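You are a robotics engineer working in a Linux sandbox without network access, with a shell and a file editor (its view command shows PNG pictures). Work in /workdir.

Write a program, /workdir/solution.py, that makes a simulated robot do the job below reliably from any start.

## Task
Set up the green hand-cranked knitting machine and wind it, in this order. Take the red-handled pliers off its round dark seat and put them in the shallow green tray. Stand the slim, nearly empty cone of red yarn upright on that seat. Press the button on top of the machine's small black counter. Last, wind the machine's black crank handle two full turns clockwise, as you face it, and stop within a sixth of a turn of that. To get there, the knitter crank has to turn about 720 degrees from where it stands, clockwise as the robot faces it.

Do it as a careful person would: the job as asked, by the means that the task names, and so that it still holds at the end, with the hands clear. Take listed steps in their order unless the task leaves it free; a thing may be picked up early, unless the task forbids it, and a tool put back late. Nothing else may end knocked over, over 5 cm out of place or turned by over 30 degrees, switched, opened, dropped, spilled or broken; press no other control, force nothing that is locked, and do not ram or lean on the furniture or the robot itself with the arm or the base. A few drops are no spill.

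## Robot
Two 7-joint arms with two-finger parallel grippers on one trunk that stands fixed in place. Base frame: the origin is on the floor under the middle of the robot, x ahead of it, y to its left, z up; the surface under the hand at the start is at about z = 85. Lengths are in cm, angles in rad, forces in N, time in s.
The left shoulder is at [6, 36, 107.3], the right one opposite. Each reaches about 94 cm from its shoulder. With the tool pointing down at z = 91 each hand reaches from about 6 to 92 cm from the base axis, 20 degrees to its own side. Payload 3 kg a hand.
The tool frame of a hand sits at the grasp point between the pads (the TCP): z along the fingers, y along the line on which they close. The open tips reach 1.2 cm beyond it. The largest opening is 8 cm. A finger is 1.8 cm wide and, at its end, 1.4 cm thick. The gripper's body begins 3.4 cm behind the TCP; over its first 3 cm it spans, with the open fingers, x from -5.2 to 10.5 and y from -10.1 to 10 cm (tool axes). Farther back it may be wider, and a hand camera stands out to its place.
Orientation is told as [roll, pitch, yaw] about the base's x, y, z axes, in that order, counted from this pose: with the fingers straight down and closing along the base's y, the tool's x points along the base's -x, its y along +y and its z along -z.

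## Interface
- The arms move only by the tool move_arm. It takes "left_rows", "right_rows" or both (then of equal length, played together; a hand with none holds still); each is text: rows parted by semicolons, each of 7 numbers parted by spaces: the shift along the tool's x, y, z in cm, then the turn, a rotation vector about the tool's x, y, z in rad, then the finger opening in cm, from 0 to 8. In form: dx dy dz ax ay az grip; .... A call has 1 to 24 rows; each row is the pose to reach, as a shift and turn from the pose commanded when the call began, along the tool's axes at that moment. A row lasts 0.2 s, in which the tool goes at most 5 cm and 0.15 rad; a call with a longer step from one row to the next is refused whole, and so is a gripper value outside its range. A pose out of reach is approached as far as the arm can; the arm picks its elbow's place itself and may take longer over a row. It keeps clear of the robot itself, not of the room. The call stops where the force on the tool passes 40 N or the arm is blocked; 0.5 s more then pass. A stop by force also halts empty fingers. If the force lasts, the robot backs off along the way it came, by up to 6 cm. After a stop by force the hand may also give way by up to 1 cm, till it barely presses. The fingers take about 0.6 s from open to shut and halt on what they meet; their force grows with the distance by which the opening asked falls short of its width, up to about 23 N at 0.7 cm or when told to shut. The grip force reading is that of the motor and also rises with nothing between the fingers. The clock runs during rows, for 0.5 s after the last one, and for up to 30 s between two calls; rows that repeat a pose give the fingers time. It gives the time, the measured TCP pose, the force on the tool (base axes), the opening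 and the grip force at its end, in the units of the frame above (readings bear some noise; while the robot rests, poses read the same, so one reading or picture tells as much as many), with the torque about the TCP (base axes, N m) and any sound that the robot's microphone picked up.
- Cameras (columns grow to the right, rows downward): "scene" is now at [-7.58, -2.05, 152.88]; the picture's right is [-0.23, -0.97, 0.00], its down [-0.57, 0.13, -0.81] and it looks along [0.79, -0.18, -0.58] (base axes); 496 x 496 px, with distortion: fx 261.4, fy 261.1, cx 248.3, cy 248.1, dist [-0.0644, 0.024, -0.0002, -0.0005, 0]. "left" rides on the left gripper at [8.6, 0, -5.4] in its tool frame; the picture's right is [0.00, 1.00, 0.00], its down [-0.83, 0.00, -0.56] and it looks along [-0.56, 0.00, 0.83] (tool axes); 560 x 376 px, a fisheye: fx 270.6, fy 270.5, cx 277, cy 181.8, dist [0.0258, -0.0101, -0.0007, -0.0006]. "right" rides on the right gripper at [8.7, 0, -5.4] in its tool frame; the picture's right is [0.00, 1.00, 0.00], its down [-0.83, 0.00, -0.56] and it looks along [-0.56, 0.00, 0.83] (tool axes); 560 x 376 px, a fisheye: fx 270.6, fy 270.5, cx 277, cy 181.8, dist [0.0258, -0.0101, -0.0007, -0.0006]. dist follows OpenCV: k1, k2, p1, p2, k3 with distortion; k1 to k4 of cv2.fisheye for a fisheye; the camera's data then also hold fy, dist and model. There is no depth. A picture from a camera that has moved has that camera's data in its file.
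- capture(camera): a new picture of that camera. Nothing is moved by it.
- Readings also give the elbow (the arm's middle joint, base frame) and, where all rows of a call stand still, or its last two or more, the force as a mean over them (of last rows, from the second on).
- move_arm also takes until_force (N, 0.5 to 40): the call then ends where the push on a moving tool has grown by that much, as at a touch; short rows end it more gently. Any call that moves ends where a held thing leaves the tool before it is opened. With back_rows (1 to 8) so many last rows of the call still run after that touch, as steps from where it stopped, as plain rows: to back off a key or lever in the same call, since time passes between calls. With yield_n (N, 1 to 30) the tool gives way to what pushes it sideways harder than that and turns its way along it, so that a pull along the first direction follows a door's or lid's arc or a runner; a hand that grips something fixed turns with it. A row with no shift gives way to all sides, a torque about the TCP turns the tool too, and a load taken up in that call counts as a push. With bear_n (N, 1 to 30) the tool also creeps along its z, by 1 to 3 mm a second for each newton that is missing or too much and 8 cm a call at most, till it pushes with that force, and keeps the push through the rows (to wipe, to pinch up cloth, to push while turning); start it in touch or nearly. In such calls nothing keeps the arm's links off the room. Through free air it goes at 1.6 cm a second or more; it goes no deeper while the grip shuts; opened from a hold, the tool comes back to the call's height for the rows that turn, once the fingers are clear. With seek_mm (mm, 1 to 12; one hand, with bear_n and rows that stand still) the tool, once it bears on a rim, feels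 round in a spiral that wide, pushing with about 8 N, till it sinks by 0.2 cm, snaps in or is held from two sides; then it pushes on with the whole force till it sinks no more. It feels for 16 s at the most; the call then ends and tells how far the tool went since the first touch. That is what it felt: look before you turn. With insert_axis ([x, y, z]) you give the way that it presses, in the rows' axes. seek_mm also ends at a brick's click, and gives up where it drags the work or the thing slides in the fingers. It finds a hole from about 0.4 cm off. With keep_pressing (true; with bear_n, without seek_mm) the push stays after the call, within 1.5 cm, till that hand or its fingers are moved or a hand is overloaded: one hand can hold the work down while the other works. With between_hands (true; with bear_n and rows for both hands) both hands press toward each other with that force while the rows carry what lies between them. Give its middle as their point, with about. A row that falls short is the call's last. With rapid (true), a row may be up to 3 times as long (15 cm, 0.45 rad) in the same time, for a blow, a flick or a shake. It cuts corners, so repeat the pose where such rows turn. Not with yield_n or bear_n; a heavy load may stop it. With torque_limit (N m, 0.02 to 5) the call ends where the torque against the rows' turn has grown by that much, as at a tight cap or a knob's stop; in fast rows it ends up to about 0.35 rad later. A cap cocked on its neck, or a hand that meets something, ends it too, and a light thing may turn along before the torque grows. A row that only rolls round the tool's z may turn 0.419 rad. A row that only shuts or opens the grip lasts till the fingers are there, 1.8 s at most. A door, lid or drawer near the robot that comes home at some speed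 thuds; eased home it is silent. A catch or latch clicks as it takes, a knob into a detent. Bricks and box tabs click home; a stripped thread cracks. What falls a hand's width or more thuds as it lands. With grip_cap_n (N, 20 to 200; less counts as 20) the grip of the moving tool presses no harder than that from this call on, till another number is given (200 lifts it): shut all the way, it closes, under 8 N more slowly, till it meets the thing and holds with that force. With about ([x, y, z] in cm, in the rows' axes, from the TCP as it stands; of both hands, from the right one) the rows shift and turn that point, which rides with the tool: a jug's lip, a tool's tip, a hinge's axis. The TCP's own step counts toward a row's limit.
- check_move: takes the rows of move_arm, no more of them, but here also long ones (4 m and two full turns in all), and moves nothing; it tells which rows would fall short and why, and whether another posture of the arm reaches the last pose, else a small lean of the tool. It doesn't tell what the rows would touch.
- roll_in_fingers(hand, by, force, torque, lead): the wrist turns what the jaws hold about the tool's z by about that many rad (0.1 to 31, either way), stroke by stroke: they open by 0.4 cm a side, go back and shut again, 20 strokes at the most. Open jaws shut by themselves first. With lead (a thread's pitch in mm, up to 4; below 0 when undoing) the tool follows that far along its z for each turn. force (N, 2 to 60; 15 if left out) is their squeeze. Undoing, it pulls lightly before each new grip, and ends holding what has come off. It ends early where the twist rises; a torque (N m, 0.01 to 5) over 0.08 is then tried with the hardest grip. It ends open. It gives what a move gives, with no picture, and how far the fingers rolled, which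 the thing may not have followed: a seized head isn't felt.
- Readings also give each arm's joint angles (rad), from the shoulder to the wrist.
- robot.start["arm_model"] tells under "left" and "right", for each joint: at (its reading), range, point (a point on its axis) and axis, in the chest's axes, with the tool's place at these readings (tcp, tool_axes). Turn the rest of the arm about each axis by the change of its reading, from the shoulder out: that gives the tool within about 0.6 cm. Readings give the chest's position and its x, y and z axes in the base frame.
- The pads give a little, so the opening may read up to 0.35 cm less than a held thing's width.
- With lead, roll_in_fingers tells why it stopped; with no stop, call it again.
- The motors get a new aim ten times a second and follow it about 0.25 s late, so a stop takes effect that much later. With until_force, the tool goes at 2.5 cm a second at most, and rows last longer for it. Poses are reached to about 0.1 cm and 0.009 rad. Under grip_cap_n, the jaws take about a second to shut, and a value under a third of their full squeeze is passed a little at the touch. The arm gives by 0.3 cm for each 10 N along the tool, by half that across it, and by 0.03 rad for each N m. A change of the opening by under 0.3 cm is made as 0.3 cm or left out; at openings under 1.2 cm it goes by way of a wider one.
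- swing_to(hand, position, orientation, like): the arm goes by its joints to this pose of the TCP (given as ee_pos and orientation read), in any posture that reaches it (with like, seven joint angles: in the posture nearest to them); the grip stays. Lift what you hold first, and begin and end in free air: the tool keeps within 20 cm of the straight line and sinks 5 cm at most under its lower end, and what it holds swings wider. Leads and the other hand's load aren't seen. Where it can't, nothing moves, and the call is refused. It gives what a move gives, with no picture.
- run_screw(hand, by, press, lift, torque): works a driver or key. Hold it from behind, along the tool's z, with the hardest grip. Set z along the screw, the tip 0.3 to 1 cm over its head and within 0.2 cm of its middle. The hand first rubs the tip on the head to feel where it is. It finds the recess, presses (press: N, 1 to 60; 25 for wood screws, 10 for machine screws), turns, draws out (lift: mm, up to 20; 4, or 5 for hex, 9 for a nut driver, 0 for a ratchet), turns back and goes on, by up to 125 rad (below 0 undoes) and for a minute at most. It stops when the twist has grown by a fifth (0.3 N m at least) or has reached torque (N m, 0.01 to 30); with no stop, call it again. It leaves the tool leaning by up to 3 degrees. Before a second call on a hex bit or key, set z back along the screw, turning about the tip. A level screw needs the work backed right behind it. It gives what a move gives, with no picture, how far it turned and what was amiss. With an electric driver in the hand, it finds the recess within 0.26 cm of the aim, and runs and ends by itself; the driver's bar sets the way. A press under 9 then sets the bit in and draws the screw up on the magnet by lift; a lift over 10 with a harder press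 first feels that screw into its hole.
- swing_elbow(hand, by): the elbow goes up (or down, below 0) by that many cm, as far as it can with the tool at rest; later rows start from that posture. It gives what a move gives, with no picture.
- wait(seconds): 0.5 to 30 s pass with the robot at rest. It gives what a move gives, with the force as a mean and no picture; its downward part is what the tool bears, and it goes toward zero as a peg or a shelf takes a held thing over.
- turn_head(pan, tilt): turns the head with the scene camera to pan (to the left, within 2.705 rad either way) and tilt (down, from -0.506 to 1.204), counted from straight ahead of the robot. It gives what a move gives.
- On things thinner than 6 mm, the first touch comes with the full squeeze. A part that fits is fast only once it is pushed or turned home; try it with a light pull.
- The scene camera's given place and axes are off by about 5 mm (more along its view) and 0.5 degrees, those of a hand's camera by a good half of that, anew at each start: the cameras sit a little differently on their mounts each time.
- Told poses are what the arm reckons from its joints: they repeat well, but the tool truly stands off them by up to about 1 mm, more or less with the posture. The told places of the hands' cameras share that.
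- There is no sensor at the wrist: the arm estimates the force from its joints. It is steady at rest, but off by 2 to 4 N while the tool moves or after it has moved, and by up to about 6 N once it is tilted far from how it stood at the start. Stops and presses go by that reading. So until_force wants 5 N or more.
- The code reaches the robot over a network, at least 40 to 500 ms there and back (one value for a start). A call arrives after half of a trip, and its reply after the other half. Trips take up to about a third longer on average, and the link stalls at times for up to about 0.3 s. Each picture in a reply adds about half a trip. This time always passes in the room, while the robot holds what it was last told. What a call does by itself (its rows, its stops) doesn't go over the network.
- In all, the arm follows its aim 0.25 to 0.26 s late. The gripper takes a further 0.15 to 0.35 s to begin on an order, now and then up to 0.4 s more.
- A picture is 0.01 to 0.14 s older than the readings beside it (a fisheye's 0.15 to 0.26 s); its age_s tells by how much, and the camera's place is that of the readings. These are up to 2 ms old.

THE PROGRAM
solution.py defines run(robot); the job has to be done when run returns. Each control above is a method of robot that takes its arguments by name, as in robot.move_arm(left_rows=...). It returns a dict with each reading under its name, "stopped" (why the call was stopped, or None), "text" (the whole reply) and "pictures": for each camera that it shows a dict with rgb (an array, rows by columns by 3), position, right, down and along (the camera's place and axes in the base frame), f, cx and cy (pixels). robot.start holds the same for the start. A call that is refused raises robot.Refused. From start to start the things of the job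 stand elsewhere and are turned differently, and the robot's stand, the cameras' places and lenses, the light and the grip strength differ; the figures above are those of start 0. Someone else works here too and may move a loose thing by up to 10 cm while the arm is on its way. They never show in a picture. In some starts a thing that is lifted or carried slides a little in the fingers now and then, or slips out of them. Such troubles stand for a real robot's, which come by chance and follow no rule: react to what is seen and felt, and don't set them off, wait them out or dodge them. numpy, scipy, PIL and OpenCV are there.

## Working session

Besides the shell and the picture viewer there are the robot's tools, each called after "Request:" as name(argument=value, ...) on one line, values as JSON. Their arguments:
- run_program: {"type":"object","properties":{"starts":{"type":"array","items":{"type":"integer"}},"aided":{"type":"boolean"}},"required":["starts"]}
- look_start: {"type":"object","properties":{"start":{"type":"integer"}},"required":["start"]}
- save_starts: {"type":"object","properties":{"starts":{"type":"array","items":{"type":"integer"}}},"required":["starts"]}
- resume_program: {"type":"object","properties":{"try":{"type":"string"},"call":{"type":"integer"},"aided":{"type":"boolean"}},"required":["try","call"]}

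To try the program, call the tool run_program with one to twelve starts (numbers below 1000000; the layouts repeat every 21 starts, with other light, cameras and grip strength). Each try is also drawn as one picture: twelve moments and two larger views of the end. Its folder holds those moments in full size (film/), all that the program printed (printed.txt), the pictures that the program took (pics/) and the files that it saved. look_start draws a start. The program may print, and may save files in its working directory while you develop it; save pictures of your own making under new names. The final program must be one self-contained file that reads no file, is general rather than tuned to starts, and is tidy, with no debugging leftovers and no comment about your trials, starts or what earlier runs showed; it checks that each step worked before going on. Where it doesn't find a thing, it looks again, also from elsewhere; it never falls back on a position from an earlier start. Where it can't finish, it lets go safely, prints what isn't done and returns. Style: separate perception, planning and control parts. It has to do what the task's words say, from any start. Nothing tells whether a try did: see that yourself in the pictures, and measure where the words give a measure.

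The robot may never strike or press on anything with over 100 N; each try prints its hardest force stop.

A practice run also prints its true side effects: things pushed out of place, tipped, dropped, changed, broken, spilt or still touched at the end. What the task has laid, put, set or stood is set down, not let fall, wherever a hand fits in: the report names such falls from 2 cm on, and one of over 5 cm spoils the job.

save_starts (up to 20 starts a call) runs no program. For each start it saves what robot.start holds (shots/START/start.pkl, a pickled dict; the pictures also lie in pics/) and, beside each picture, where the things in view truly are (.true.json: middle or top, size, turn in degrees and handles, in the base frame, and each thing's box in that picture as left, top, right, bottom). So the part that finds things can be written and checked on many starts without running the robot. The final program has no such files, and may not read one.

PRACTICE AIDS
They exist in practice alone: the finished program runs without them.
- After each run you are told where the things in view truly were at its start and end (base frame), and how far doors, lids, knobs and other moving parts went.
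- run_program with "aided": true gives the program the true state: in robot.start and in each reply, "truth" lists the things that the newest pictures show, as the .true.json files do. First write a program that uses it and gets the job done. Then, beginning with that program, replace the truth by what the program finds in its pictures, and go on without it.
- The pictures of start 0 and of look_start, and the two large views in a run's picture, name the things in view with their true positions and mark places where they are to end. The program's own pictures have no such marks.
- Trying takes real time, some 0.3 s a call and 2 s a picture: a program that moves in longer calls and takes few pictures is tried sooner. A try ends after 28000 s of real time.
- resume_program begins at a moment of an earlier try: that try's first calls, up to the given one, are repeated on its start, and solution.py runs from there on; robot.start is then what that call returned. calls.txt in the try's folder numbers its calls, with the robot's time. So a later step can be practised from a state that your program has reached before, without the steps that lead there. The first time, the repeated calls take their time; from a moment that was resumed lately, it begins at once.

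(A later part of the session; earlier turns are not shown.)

Request:
run_program(starts=[172,173,174,175,176,177,178,179,180,181,182,183])

```text
start 172: the program ran to its end; ended at 249 s after 132 calls; force stops 0; side effects: none; picture: runs/054_start172/film.png
truly, at the start (base frame, cm): pliers middle [77.7, -13.9, 87.9], turned 76.0 degrees; passed sample tray top [34.5, -7.5, 85.4], turned 52.0 degrees; nearly empty cone middle [34.4, -47.6, 93.7], turned 149.0 degrees; knitter supply seat top [76.0, -15.0, 87.1], turned -90.0 degrees; knitter zero button middle [64.0, -28.5, 91.6], slid to -0.0 (shut 0.0, open 0.4); knitter crank middle [57.8, -42.0, 99.0], turned to 0.0 degrees (shut 0.0, open 360.0); knitter cam ring middle [77.0, -42.2, 110.3], turned to 0.0 degrees (shut 0.0, open 360.0); wax ring middle [34.0, -36.3, 85.8], turned 90.0 degrees
truly, at the end (base frame, cm): pliers middle [34.9, -7.0, 86.2], turned 80.0 degrees; passed sample tray top [34.5, -7.6, 85.4], turned 52.0 degrees; nearly empty cone middle [75.4, -15.1, 95.8], turned -154.0 degrees; knitter supply seat top [76.0, -15.0, 87.1], turned -90.0 degrees; knitter zero button middle [64.0, -28.5, 91.6], slid to -0.0 (shut 0.0, open 0.4); knitter crank middle [57.8, -41.7, 99.0], turned to 723.2 degrees (shut 0.0, open 360.0); hand winder platter middle [63.0, 35.5, 98.7], turned to 0.0 degrees (shut 0.0, open 360.0); wax ring middle [34.0, -36.3, 85.8], turned 90.0 degrees; hand winder crank middle [51.7, 35.5, 90.2], turned to 0.0 degrees (shut 0.0, open 360.0)
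truly, parts that move: knitter zero button slides from 0 (shut) to 4 (open) mm: -0 at the start, -0 to 4 on the way, -0 at the end; knitter crank turns from 0 (shut) to 360 (open) degrees: 0 at the start, 0 to 723.2 on the way, 723.2 at the end; knitter cam ring turns from 0 (shut) to 360 (open) degrees: 0 at the start, 0 to 0 on the way, 0 at the end; hand winder platter turns from 0 (shut) to 360 (open) degrees: 0 at the start, 0 to 0 on the way, 0 at the end; hand winder crank turns from 0 (shut) to 360 (open) degrees: 0 at the start, 0 to 0 on the way, 0 at the end; guides drawer slides from 0 (shut) to 360 (open) mm: 0 at the start, 0 to 0 on the way, 0 at the end

start 173: the program ran to its end; ended at 254 s after 120 calls; force stops 0; side effects: none; picture: runs/054_start173/film.png
truly, at the start (base frame, cm): pliers middle [81.7, -5.3, 87.9], turned -127.0 degrees; passed sample tray top [43.6, 32.7, 85.4], turned 122.0 degrees; nearly empty cone middle [60.4, -5.2, 93.7], turned 12.0 degrees; knitter supply seat top [81.0, -5.0, 87.1], turned -90.0 degrees; knitter zero button middle [69.0, -18.5, 91.6], slid to -0.0 (shut 0.0, open 0.4); knitter crank middle [62.8, -32.0, 99.0], turned to 0.0 degrees (shut 0.0, open 360.0); knitter cam ring middle [82.0, -32.2, 110.3], turned to 0.0 degrees (shut 0.0, open 360.0); hand winder platter middle [68.0, 45.5, 98.7], turned to 0.0 degrees (shut 0.0, open 360.0); hand winder crank middle [56.7, 45.5, 90.2], turned to 0.0 degrees (shut 0.0, open 360.0); passed sample tray middle [43.6, 32.7, 86.7], turned 122.0 degrees
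truly, at the end (base frame, cm): pliers middle [44.7, 31.8, 86.2], turned -30.0 degrees; passed sample tray top [43.6, 32.7, 85.4], turned 122.0 degrees; nearly empty cone middle [80.9, -4.9, 95.8], turned 42.0 degrees; knitter supply seat top [81.0, -5.0, 87.1], turned -90.0 degrees; knitter zero button middle [69.0, -18.5, 91.6], slid to -0.0 (shut 0.0, open 0.4); knitter crank middle [62.8, -32.0, 99.0], turned to 719.5 degrees (shut 0.0, open 360.0); hand winder crank middle [56.7, 45.5, 90.2], turned to 0.0 degrees (shut 0.0, open 360.0)
truly, parts that move: knitter zero button slides from 0 (shut) to 4 (open) mm: -0 at the start, -0 to 4 on the way, -0 at the end; knitter crank turns from 0 (shut) to 360 (open) degrees: 0 at the start, 0 to 719.5 on the way, 719.5 at the end; knitter cam ring turns from 0 (shut) to 360 (open) degrees: 0 at the start, 0 to 0 on the way, 0 at the end; hand winder platter turns from 0 (shut) to 360 (open) degrees: 0 at the start, 0 to 0 on the way, 0 at the end; hand winder crank turns from 0 (shut) to 360 (open) degrees: 0 at the start, 0 to 0 on the way, 0 at the end; guides drawer slides from 0 (shut) to 360 (open) mm: 0 at the start, 0 to 0 on the way, 0 at the end

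start 174: the program ran to its end; ended at 192 s after 114 calls; force stops 0; side effects: none; picture: runs/054_start174/film.png
truly, at the start (base frame, cm): pliers middle [79.7, -1.1, 87.9], turned 105.0 degrees; passed sample tray top [46.3, 16.1, 85.4], turned 88.0 degrees; nearly empty cone middle [60.8, -6.8, 93.7], turned 94.0 degrees; knitter supply seat top [81.0, 0.0, 87.1], turned -90.0 degrees; knitter zero button middle [69.0, -13.5, 91.6], slid to -0.0 (shut 0.0, open 0.4); knitter crank middle [62.8, -27.0, 99.0], turned to 0.0 degrees (shut 0.0, open 360.0); knitter cam ring middle [82.0, -27.2, 110.3], turned to 0.0 degrees (shut 0.0, open 360.0); passed sample tray middle [46.3, 16.1, 86.7], turned 88.0 degrees; wax ring middle [39.0, -24.8, 85.8], turned 90.0 degrees
truly, at the end (base frame, cm): pliers middle [46.9, 16.5, 86.2], turned 88.0 degrees; passed sample tray top [46.3, 16.1, 85.4], turned 88.0 degrees; nearly empty cone middle [81.0, 0.1, 95.8], turned 110.0 degrees; knitter supply seat top [81.0, 0.0, 87.1], turned -90.0 degrees; knitter zero button middle [69.0, -13.5, 91.6], slid to -0.0 (shut 0.0, open 0.4); knitter crank middle [62.8, -27.1, 99.0], turned to 719.0 degrees (shut 0.0, open 360.0); hand winder crank middle [56.7, 50.5, 90.2], turned to 0.0 degrees (shut 0.0, open 360.0); hand winder platter middle [68.0, 50.5, 98.7], turned to 0.0 degrees (shut 0.0, open 360.0)
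truly, parts that move: knitter zero button slides from 0 (shut) to 4 (open) mm: -0 at the start, -0 to 4 on the way, -0 at the end; knitter crank turns from 0 (shut) to 360 (open) degrees: 0 at the start, 0 to 719 on the way, 719 at the end; knitter cam ring turns from 0 (shut) to 360 (open) degrees: 0 at the start, 0 to 0 on the way, 0 at the end; hand winder platter turns from 0 (shut) to 360 (open) degrees: 0 at the start, 0 to 0 on the way, 0 at the end; hand winder crank turns from 0 (shut) to 360 (open) degrees: 0 at the start, 0 to 0 on the way, 0 at the end; guides drawer slides from 0 (shut) to 360 (open) mm: 0 at the start, 0 to 0 on the way, 0 at the end

start 175: the program ran to its end; ended at 233 s after 123 calls; force stops 0; side effects: none; picture: runs/054_start175/film.png
truly, at the start (base frame, cm): pliers middle [80.8, -20.7, 87.9], turned -93.0 degrees; passed sample tray top [45.4, 1.8, 85.4], turned 103.0 degrees; nearly empty cone middle [56.2, -32.5, 93.7], turned -92.0 degrees; knitter supply seat top [81.0, -20.0, 87.1], turned -90.0 degrees; knitter zero button middle [69.0, -33.5, 91.6], slid to -0.0 (shut 0.0, open 0.4); knitter crank middle [62.8, -47.0, 99.0], turned to 0.0 degrees (shut 0.0, open 360.0); wax ring middle [39.0, -33.7, 85.8], turned 90.0 degrees; passed sample tray middle [45.4, 1.8, 86.7], turned 103.0 degrees; hand winder platter middle [68.0, 30.5, 98.7], turned to 0.0 degrees (shut 0.0, open 360.0)
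truly, at the end (base frame, cm): pliers middle [45.4, 1.4, 86.2], turned -49.0 degrees; passed sample tray top [45.4, 1.8, 85.4], turned 103.0 degrees; nearly empty cone middle [81.2, -19.9, 95.8], turned -62.0 degrees; knitter supply seat top [81.0, -20.0, 87.1], turned -90.0 degrees; knitter zero button middle [69.0, -33.5, 91.6], slid to -0.0 (shut 0.0, open 0.4); knitter crank middle [62.8, -47.1, 99.0], turned to 717.9 degrees (shut 0.0, open 360.0); yarn cone middle [44.0, 72.0, 93.7], turned -99.0 degrees
truly, parts that move: knitter zero button slides from 0 (shut) to 4 (open) mm: -0 at the start, -0 to 4 on the way, -0 at the end; knitter crank turns from 0 (shut) to 360 (open) degrees: 0 at the start, 0 to 717.9 on the way, 717.9 at the end; hand winder platter turns from 0 (shut) to 360 (open) degrees: 0 at the start, 0 to 0 on the way, 0 at the end; hand winder crank turns from 0 (shut) to 360 (open) degrees: 0 at the start, 0 to 0 on the way, 0 at the end; knitter cam ring turns from 0 (shut) to 360 (open) degrees: 0 at the start, 0 to 0 on the way, 0 at the end; guides drawer slides from 0 (shut) to 360 (open) mm: 0 at the start, 0 to 0 on the way, 0 at the end

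start 176: the program ran to its end; ended at 229 s after 119 calls; force stops 0; side effects: none; picture: runs/054_start176/film.png
truly, at the start (base frame, cm): pliers middle [78.7, -20.3, 87.9], turned -79.0 degrees; passed sample tray top [43.7, 0.2, 85.4], turned -52.0 degrees; nearly empty cone middle [50.3, -23.1, 93.7], turned -64.0 degrees; knitter supply seat top [81.0, -20.0, 87.1], turned -90.0 degrees; knitter zero button middle [69.0, -33.5, 91.6], slid to -0.0 (shut 0.0, open 0.4); knitter crank middle [62.8, -47.0, 99.0], turned to 0.0 degrees (shut 0.0, open 360.0); knitter cam ring middle [82.0, -47.2, 110.3], turned to 0.0 degrees (shut 0.0, open 360.0); wax ring middle [39.0, -32.8, 85.8], turned 90.0 degrees; passed sample tray middle [43.7, 0.2, 86.7], turned -52.0 degrees; hand winder platter middle [68.0, 30.5, 98.7], turned to 0.0 degrees (shut 0.0, open 360.0)
truly, at the end (base frame, cm): pliers middle [43.6, -0.1, 86.2], turned -27.0 degrees; passed sample tray top [43.7, 0.2, 85.4], turned -52.0 degrees; nearly empty cone middle [81.0, -20.1, 95.8], turned -50.0 degrees; knitter supply seat top [81.0, -20.0, 87.1], turned -90.0 degrees; knitter zero button middle [69.0, -33.5, 91.6], slid to -0.0 (shut 0.0, open 0.4); knitter crank middle [62.8, -46.7, 99.0], turned to 723.8 degrees (shut 0.0, open 360.0)
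truly, parts that move: knitter zero button slides from 0 (shut) to 4 (open) mm: -0 at the start, -0 to 4 on the way, -0 at the end; knitter crank turns from 0 (shut) to 360 (open) degrees: 0 at the start, 0 to 723.8 on the way, 723.8 at the end; knitter cam ring turns from 0 (shut) to 360 (open) degrees: 0 at the start, 0 to 0 on the way, 0 at the end; hand winder platter turns from 0 (shut) to 360 (open) degrees: 0 at the start, 0 to 0 on the way, 0 at the end; hand winder crank turns from 0 (shut) to 360 (open) degrees: 0 at the start, 0 to 0 on the way, 0 at the end; guides drawer slides from 0 (shut) to 360 (open) mm: 0 at the start, 0 to 0 on the way, 0 at the end

start 177: the program ran to its end; ended at 210 s after 118 calls; force stops 0; side effects: none; picture: runs/054_start177/film.png
truly, at the start (base frame, cm): pliers middle [78.1, 5.1, 87.9], turned -109.0 degrees; passed sample tray top [35.9, 31.2, 85.4], turned 49.0 degrees; nearly empty cone middle [38.1, 4.9, 93.7], turned 20.0 degrees; knitter supply seat top [76.0, 5.0, 87.1], turned -90.0 degrees; knitter zero button middle [64.0, -8.5, 91.6], slid to -0.0 (shut 0.0, open 0.4); knitter crank middle [57.8, -22.0, 99.0], turned to 0.0 degrees (shut 0.0, open 360.0); knitter cam ring middle [77.0, -22.2, 110.3], turned to 0.0 degrees (shut 0.0, open 360.0); passed sample tray middle [35.9, 31.2, 86.7], turned 49.0 degrees; wax ring middle [46.3, -12.0, 85.8], turned 90.0 degrees
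truly, at the end (base frame, cm): pliers middle [34.9, 30.2, 86.2], turned -106.0 degrees; passed sample tray top [35.9, 31.2, 85.4], turned 48.0 degrees; nearly empty cone middle [76.1, 5.3, 95.8], turned 50.0 degrees; knitter supply seat top [76.0, 5.0, 87.1], turned -90.0 degrees; knitter zero button middle [64.0, -8.5, 91.6], slid to -0.0 (shut 0.0, open 0.4); knitter crank middle [57.8, -21.8, 99.0], turned to 722.7 degrees (shut 0.0, open 360.0); hand winder platter middle [63.0, 55.5, 98.7], turned to 0.0 degrees (shut 0.0, open 360.0); hand winder crank middle [51.7, 55.5, 90.2], turned to 0.0 degrees (shut 0.0, open 360.0)
truly, parts that move: knitter zero button slides from 0 (shut) to 4 (open) mm: -0 at the start, -0 to 4 on the way, -0 at the end; knitter crank turns from 0 (shut) to 360 (open) degrees: 0 at the start, 0 to 722.7 on the way, 722.7 at the end; knitter cam ring turns from 0 (shut) to 360 (open) degrees: 0 at the start, 0 to 0 on the way, 0 at the end; hand winder platter turns from 0 (shut) to 360 (open) degrees: 0 at the start, 0 to 0 on the way, 0 at the end; hand winder crank turns from 0 (shut) to 360 (open) degrees: 0 at the start, 0 to 0 on the way, 0 at the end; guides drawer slides from 0 (shut) to 360 (open) mm: 0 at the start, 0 to 0 on the way, 0 at the end

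start 178: the program ran to its end; ended at 220 s after 120 calls; force stops 0; side effects: none; picture: runs/054_start178/film.png
truly, at the start (base frame, cm): pliers middle [81.8, 5.1, 87.9], turned 90.0 degrees; passed sample tray top [40.5, 21.8, 85.4], turned -104.0 degrees; nearly empty cone middle [49.0, -10.8, 93.7], turned -28.0 degrees; knitter supply seat top [81.0, 5.0, 87.1], turned -90.0 degrees; knitter zero button middle [69.0, -8.5, 91.6], slid to -0.0 (shut 0.0, open 0.4); knitter crank middle [62.8, -22.0, 99.0], turned to 0.0 degrees (shut 0.0, open 360.0); knitter cam ring middle [82.0, -22.1, 110.3], turned to 0.0 degrees (shut 0.0, open 360.0); passed sample tray middle [40.5, 21.8, 86.7], turned -104.0 degrees; wax ring middle [39.0, 1.7, 85.8], turned 90.0 degrees
truly, at the end (base frame, cm): pliers middle [41.3, 20.7, 86.2], turned 75.0 degrees; passed sample tray top [40.5, 21.8, 85.4], turned -104.0 degrees; nearly empty cone middle [80.2, 5.0, 95.8], turned 12.0 degrees; knitter supply seat top [81.0, 5.0, 87.1], turned -90.0 degrees; knitter zero button middle [69.0, -8.5, 91.6], slid to -0.0 (shut 0.0, open 0.4); knitter crank middle [62.8, -21.9, 99.0], turned to 721.5 degrees (shut 0.0, open 360.0); hand winder crank middle [56.7, 55.5, 90.2], turned to 0.0 degrees (shut 0.0, open 360.0); hand winder platter middle [68.0, 55.5, 98.7], turned to 0.0 degrees (shut 0.0, open 360.0)
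truly, parts that move: knitter zero button slides from 0 (shut) to 4 (open) mm: -0 at the start, -0 to 4 on the way, -0 at the end; knitter crank turns from 0 (shut) to 360 (open) degrees: 0 at the start, 0 to 721.5 on the way, 721.5 at the end; knitter cam ring turns from 0 (shut) to 360 (open) degrees: 0 at the start, 0 to 0 on the way, 0 at the end; hand winder crank turns from 0 (shut) to 360 (open) degrees: 0 at the start, 0 to 0 on the way, 0 at the end; hand winder platter turns from 0 (shut) to 360 (open) degrees: 0 at the start, 0 to 0 on the way, 0 at the end; guides drawer slides from 0 (shut) to 360 (open) mm: 0 at the start, 0 to 0 on the way, 0 at the end

start 179: the program ran to its end; ended at 198 s after 113 calls; force stops 0; side effects: none; picture: runs/054_start179/film.png
truly, at the start (base frame, cm): pliers middle [86.8, 25.1, 87.9], turned 90.0 degrees; passed sample tray top [43.5, 45.3, 85.4], turned 1.0 degrees; nearly empty cone middle [60.4, 31.7, 93.7], turned 175.0 degrees; knitter supply seat top [86.0, 25.0, 87.1], turned -90.0 degrees; knitter zero button middle [74.0, 11.5, 91.6], slid to -0.0 (shut 0.0, open 0.4); knitter crank middle [67.8, -2.0, 99.0], turned to 0.0 degrees (shut 0.0, open 360.0); passed sample tray middle [43.5, 45.3, 86.7], turned 1.0 degrees; knitter cam ring middle [87.0, -2.1, 110.3], turned to 0.0 degrees (shut 0.0, open 360.0)
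truly, at the end (base frame, cm): pliers middle [44.3, 45.2, 86.2], turned 28.0 degrees; passed sample tray top [43.5, 45.3, 85.4], turned 1.0 degrees; nearly empty cone middle [86.5, 25.3, 95.8], turned 161.0 degrees; knitter supply seat top [86.0, 25.0, 87.1], turned -90.0 degrees; knitter zero button middle [74.0, 11.5, 91.6], slid to -0.0 (shut 0.0, open 0.4); knitter crank middle [67.8, -1.8, 99.0], turned to 722.2 degrees (shut 0.0, open 360.0); passed sample tray middle [43.5, 45.3, 86.7], turned 1.0 degrees
truly, parts that move: knitter zero button slides from 0 (shut) to 4 (open) mm: -0 at the start, -0 to 4 on the way, -0 at the end; knitter crank turns from 0 (shut) to 360 (open) degrees: 0 at the start, 0 to 722.2 on the way, 722.2 at the end; knitter cam ring turns from 0 (shut) to 360 (open) degrees: 0 at the start, 0 to 0 on the way, 0 at the end; hand winder crank turns from 0 (shut) to 360 (open) degrees: 0 at the start, 0 to 0 on the way, 0 at the end; hand winder platter turns from 0 (shut) to 360 (open) degrees: 0 at the start, 0 to 0 on the way, 0 at the end; guides drawer slides from 0 (shut) to 360 (open) mm: 0 at the start, 0 to 0 on the way, 0 at the end

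start 180: the program ran to its end; ended at 220 s after 131 calls; force stops 0; side effects: none; picture: runs/054_start180/film.png
truly, at the start (base frame, cm): pliers middle [80.7, -0.1, 87.9], turned 165.0 degrees; passed sample tray top [41.0, 35.4, 85.4], turned 41.0 degrees; nearly empty cone middle [57.3, -8.8, 93.7], turned 146.0 degrees; knitter supply seat top [81.0, 0.0, 87.1], turned -90.0 degrees; knitter zero button middle [69.0, -13.5, 91.6], slid to -0.0 (shut 0.0, open 0.4); knitter crank middle [62.8, -27.0, 99.0], turned to 0.0 degrees (shut 0.0, open 360.0); knitter cam ring middle [82.0, -27.1, 110.3], turned to 0.0 degrees (shut 0.0, open 360.0)
truly, at the end (base frame, cm): pliers middle [41.9, 34.2, 86.2], turned 15.0 degrees; passed sample tray top [41.0, 35.4, 85.4], turned 41.0 degrees; nearly empty cone middle [80.8, 0.1, 95.8], turned 176.0 degrees; knitter supply seat top [81.0, 0.0, 87.1], turned -90.0 degrees; knitter zero button middle [69.0, -13.5, 91.6], slid to -0.0 (shut 0.0, open 0.4); knitter crank middle [62.8, -26.8, 99.0], turned to 721.9 degrees (shut 0.0, open 360.0); hand winder crank middle [56.7, 50.5, 90.2], turned to 0.0 degrees (shut 0.0, open 360.0); hand winder platter middle [68.0, 50.5, 98.7], turned to 0.0 degrees (shut 0.0, open 360.0); passed sample tray middle [41.0, 35.4, 86.7], turned 41.0 degrees
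truly, parts that move: knitter zero button slides from 0 (shut) to 4 (open) mm: -0 at the start, -0 to 4 on the way, -0 at the end; knitter crank turns from 0 (shut) to 360 (open) degrees: 0 at the start, 0 to 721.9 on the way, 721.9 at the end; knitter cam ring turns from 0 (shut) to 360 (open) degrees: 0 at the start, 0 to 0 on the way, 0 at the end; hand winder crank turns from 0 (shut) to 360 (open) degrees: 0 at the start, 0 to 0 on the way, 0 at the end; hand winder platter turns from 0 (shut) to 360 (open) degrees: 0 at the start, 0 to 0 on the way, 0 at the end; guides drawer slides from 0 (shut) to 360 (open) mm: 0 at the start, 0 to 0 on the way, 0 at the end

start 181: the program ran to its end; ended at 237 s after 119 calls; force stops 0; side effects: none; picture: runs/054_start181/film.png
truly, at the start (base frame, cm): pliers middle [80.7, 11.8, 87.9], turned -88.0 degrees; passed sample tray top [44.5, 34.2, 85.4], turned 66.0 degrees; nearly empty cone middle [48.4, -9.0, 93.7], turned -117.0 degrees; knitter supply seat top [81.0, 10.0, 87.1], turned -90.0 degrees; knitter zero button middle [69.0, -3.5, 91.6], slid to -0.0 (shut 0.0, open 0.4); knitter crank middle [62.8, -17.0, 99.0], turned to 0.0 degrees (shut 0.0, open 360.0); knitter cam ring middle [82.0, -17.1, 110.3], turned to 0.0 degrees (shut 0.0, open 360.0); passed sample tray middle [44.5, 34.2, 86.7], turned 66.0 degrees; hand winder platter middle [68.0, 60.5, 98.7], turned to 0.0 degrees (shut 0.0, open 360.0)
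truly, at the end (base frame, cm): pliers middle [44.0, 33.7, 86.2], turned -86.0 degrees; passed sample tray top [44.5, 34.2, 85.4], turned 66.0 degrees; nearly empty cone middle [80.3, 9.2, 95.8], turned -74.0 degrees; knitter supply seat top [81.0, 10.0, 87.1], turned -90.0 degrees; knitter zero button middle [69.0, -3.5, 91.6], slid to -0.0 (shut 0.0, open 0.4); knitter crank middle [62.8, -17.0, 99.0], turned to 720.1 degrees (shut 0.0, open 360.0); hand winder crank middle [56.7, 60.5, 90.2], turned to 0.0 degrees (shut 0.0, open 360.0)
truly, parts that move: knitter zero button slides from 0 (shut) to 4 (open) mm: -0 at the start, -0 to 4 on the way, -0 at the end; knitter crank turns from 0 (shut) to 360 (open) degrees: 0 at the start, 0 to 720.1 on the way, 720.1 at the end; knitter cam ring turns from 0 (shut) to 360 (open) degrees: 0 at the start, 0 to 0 on the way, 0 at the end; hand winder platter turns from 0 (shut) to 360 (open) degrees: 0 at the start, 0 to 0 on the way, 0 at the end; hand winder crank turns from 0 (shut) to 360 (open) degrees: 0 at the start, 0 to 0 on the way, 0 at the end; guides drawer slides from 0 (shut) to 360 (open) mm: 0 at the start, 0 to 0 on the way, 0 at the end

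start 182: the program ran to its end; ended at 233 s after 121 calls; force stops 0; side effects: none; picture: runs/054_start182/film.png
truly, at the start (base frame, cm): pliers middle [81.2, 1.1, 87.9], turned 62.0 degrees; passed sample tray top [43.6, 23.5, 85.4], turned -9.0 degrees; nearly empty cone middle [56.3, -8.6, 93.7], turned 10.0 degrees; knitter supply seat top [81.0, 0.0, 87.1], turned -90.0 degrees; knitter zero button middle [69.0, -13.5, 91.6], slid to -0.0 (shut 0.0, open 0.4); knitter crank middle [62.8, -27.0, 99.0], turned to 0.0 degrees (shut 0.0, open 360.0); wax ring middle [39.0, -22.4, 85.8], turned 90.0 degrees; passed sample tray middle [43.6, 23.5, 86.7], turned -9.0 degrees; knitter cam ring middle [82.0, -27.2, 110.3], turned to 0.0 degrees (shut 0.0, open 360.0); hand winder platter middle [68.0, 50.5, 98.7], turned to 0.0 degrees (shut 0.0, open 360.0); hand winder crank middle [56.7, 50.5, 90.2], turned to 0.0 degrees (shut 0.0, open 360.0)
truly, at the end (base frame, cm): pliers middle [44.0, 25.0, 86.2], turned 145.0 degrees; passed sample tray top [43.6, 23.5, 85.4], turned -9.0 degrees; nearly empty cone middle [80.6, -0.3, 95.8], turned 38.0 degrees; knitter supply seat top [81.0, 0.0, 87.1], turned -90.0 degrees; knitter zero button middle [69.0, -13.5, 91.6], slid to -0.0 (shut 0.0, open 0.4); knitter crank middle [62.8, -27.0, 99.0], turned to 719.6 degrees (shut 0.0, open 360.0); hand winder crank middle [56.7, 50.5, 90.2], turned to 0.0 degrees (shut 0.0, open 360.0); hand winder platter middle [68.0, 50.5, 98.7], turned to 0.0 degrees (shut 0.0, open 360.0)
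truly, parts that move: knitter zero button slides from 0 (shut) to 4 (open) mm: -0 at the start, -0 to 4 on the way, -0 at the end; knitter crank turns from 0 (shut) to 360 (open) degrees: 0 at the start, 0 to 719.6 on the way, 719.6 at the end; knitter cam ring turns from 0 (shut) to 360 (open) degrees: 0 at the start, 0 to 0 on the way, 0 at the end; hand winder platter turns from 0 (shut) to 360 (open) degrees: 0 at the start, 0 to 0 on the way, 0 at the end; hand winder crank turns from 0 (shut) to 360 (open) degrees: 0 at the start, 0 to 0 on the way, 0 at the end; guides drawer slides from 0 (shut) to 360 (open) mm: 0 at the start, 0 to 0 on the way, 0 at the end

start 183: the program ran to its end; ended at 220 s after 119 calls; force stops 0; side effects: none; picture: runs/054_start183/film.png
truly, at the start (base frame, cm): pliers middle [81.8, 5.1, 87.9], turned 90.0 degrees; passed sample tray top [54.6, 27.9, 85.4], turned -33.0 degrees; nearly empty cone middle [48.0, -22.4, 93.7], turned 117.0 degrees; knitter supply seat top [81.0, 5.0, 87.1], turned -90.0 degrees; knitter zero button middle [69.0, -8.5, 91.6], slid to -0.0 (shut 0.0, open 0.4); knitter crank middle [62.8, -22.0, 99.0], turned to 0.0 degrees (shut 0.0, open 360.0); passed sample tray middle [54.6, 27.9, 86.7], turned -33.0 degrees; knitter cam ring middle [82.0, -22.2, 110.3], turned to 0.0 degrees (shut 0.0, open 360.0); hand winder platter middle [68.0, 55.5, 98.7], turned to 0.0 degrees (shut 0.0, open 360.0); wax ring middle [39.0, -15.0, 85.8], turned 90.0 degrees
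truly, at the end (base frame, cm): pliers middle [54.1, 26.9, 86.2], turned -33.0 degrees; passed sample tray top [54.6, 27.9, 85.4], turned -33.0 degrees; nearly empty cone middle [80.9, 5.3, 95.8], turned 147.0 degrees; knitter supply seat top [81.0, 5.0, 87.1], turned -90.0 degrees; knitter zero button middle [69.0, -8.5, 91.6], slid to -0.0 (shut 0.0, open 0.4); knitter crank middle [62.8, -21.8, 99.0], turned to 722.7 degrees (shut 0.0, open 360.0); hand winder crank middle [56.7, 55.5, 90.2], turned to 0.0 degrees (shut 0.0, open 360.0); hand winder platter middle [68.0, 55.5, 98.7], turned to 0.0 degrees (shut 0.0, open 360.0)
truly, parts that move: knitter zero button slides from 0 (shut) to 4 (open) mm: -0 at the start, -0 to 4 on the way, -0 at the end; knitter crank turns from 0 (shut) to 360 (open) degrees: 0 at the start, 0 to 722.7 on the way, 722.7 at the end; knitter cam ring turns from 0 (shut) to 360 (open) degrees: 0 at the start, 0 to 0 on the way, 0 at the end; hand winder platter turns from 0 (shut) to 360 (open) degrees: 0 at the start, 0 to 0 on the way, 0 at the end; hand winder crank turns from 0 (shut) to 360 (open) degrees: 0 at the start, 0 to 0 on the way, 0 at the end; guides drawer slides from 0 (shut) to 360 (open) mm: 0 at the start, 0 to 0 on the way, 0 at the end
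```

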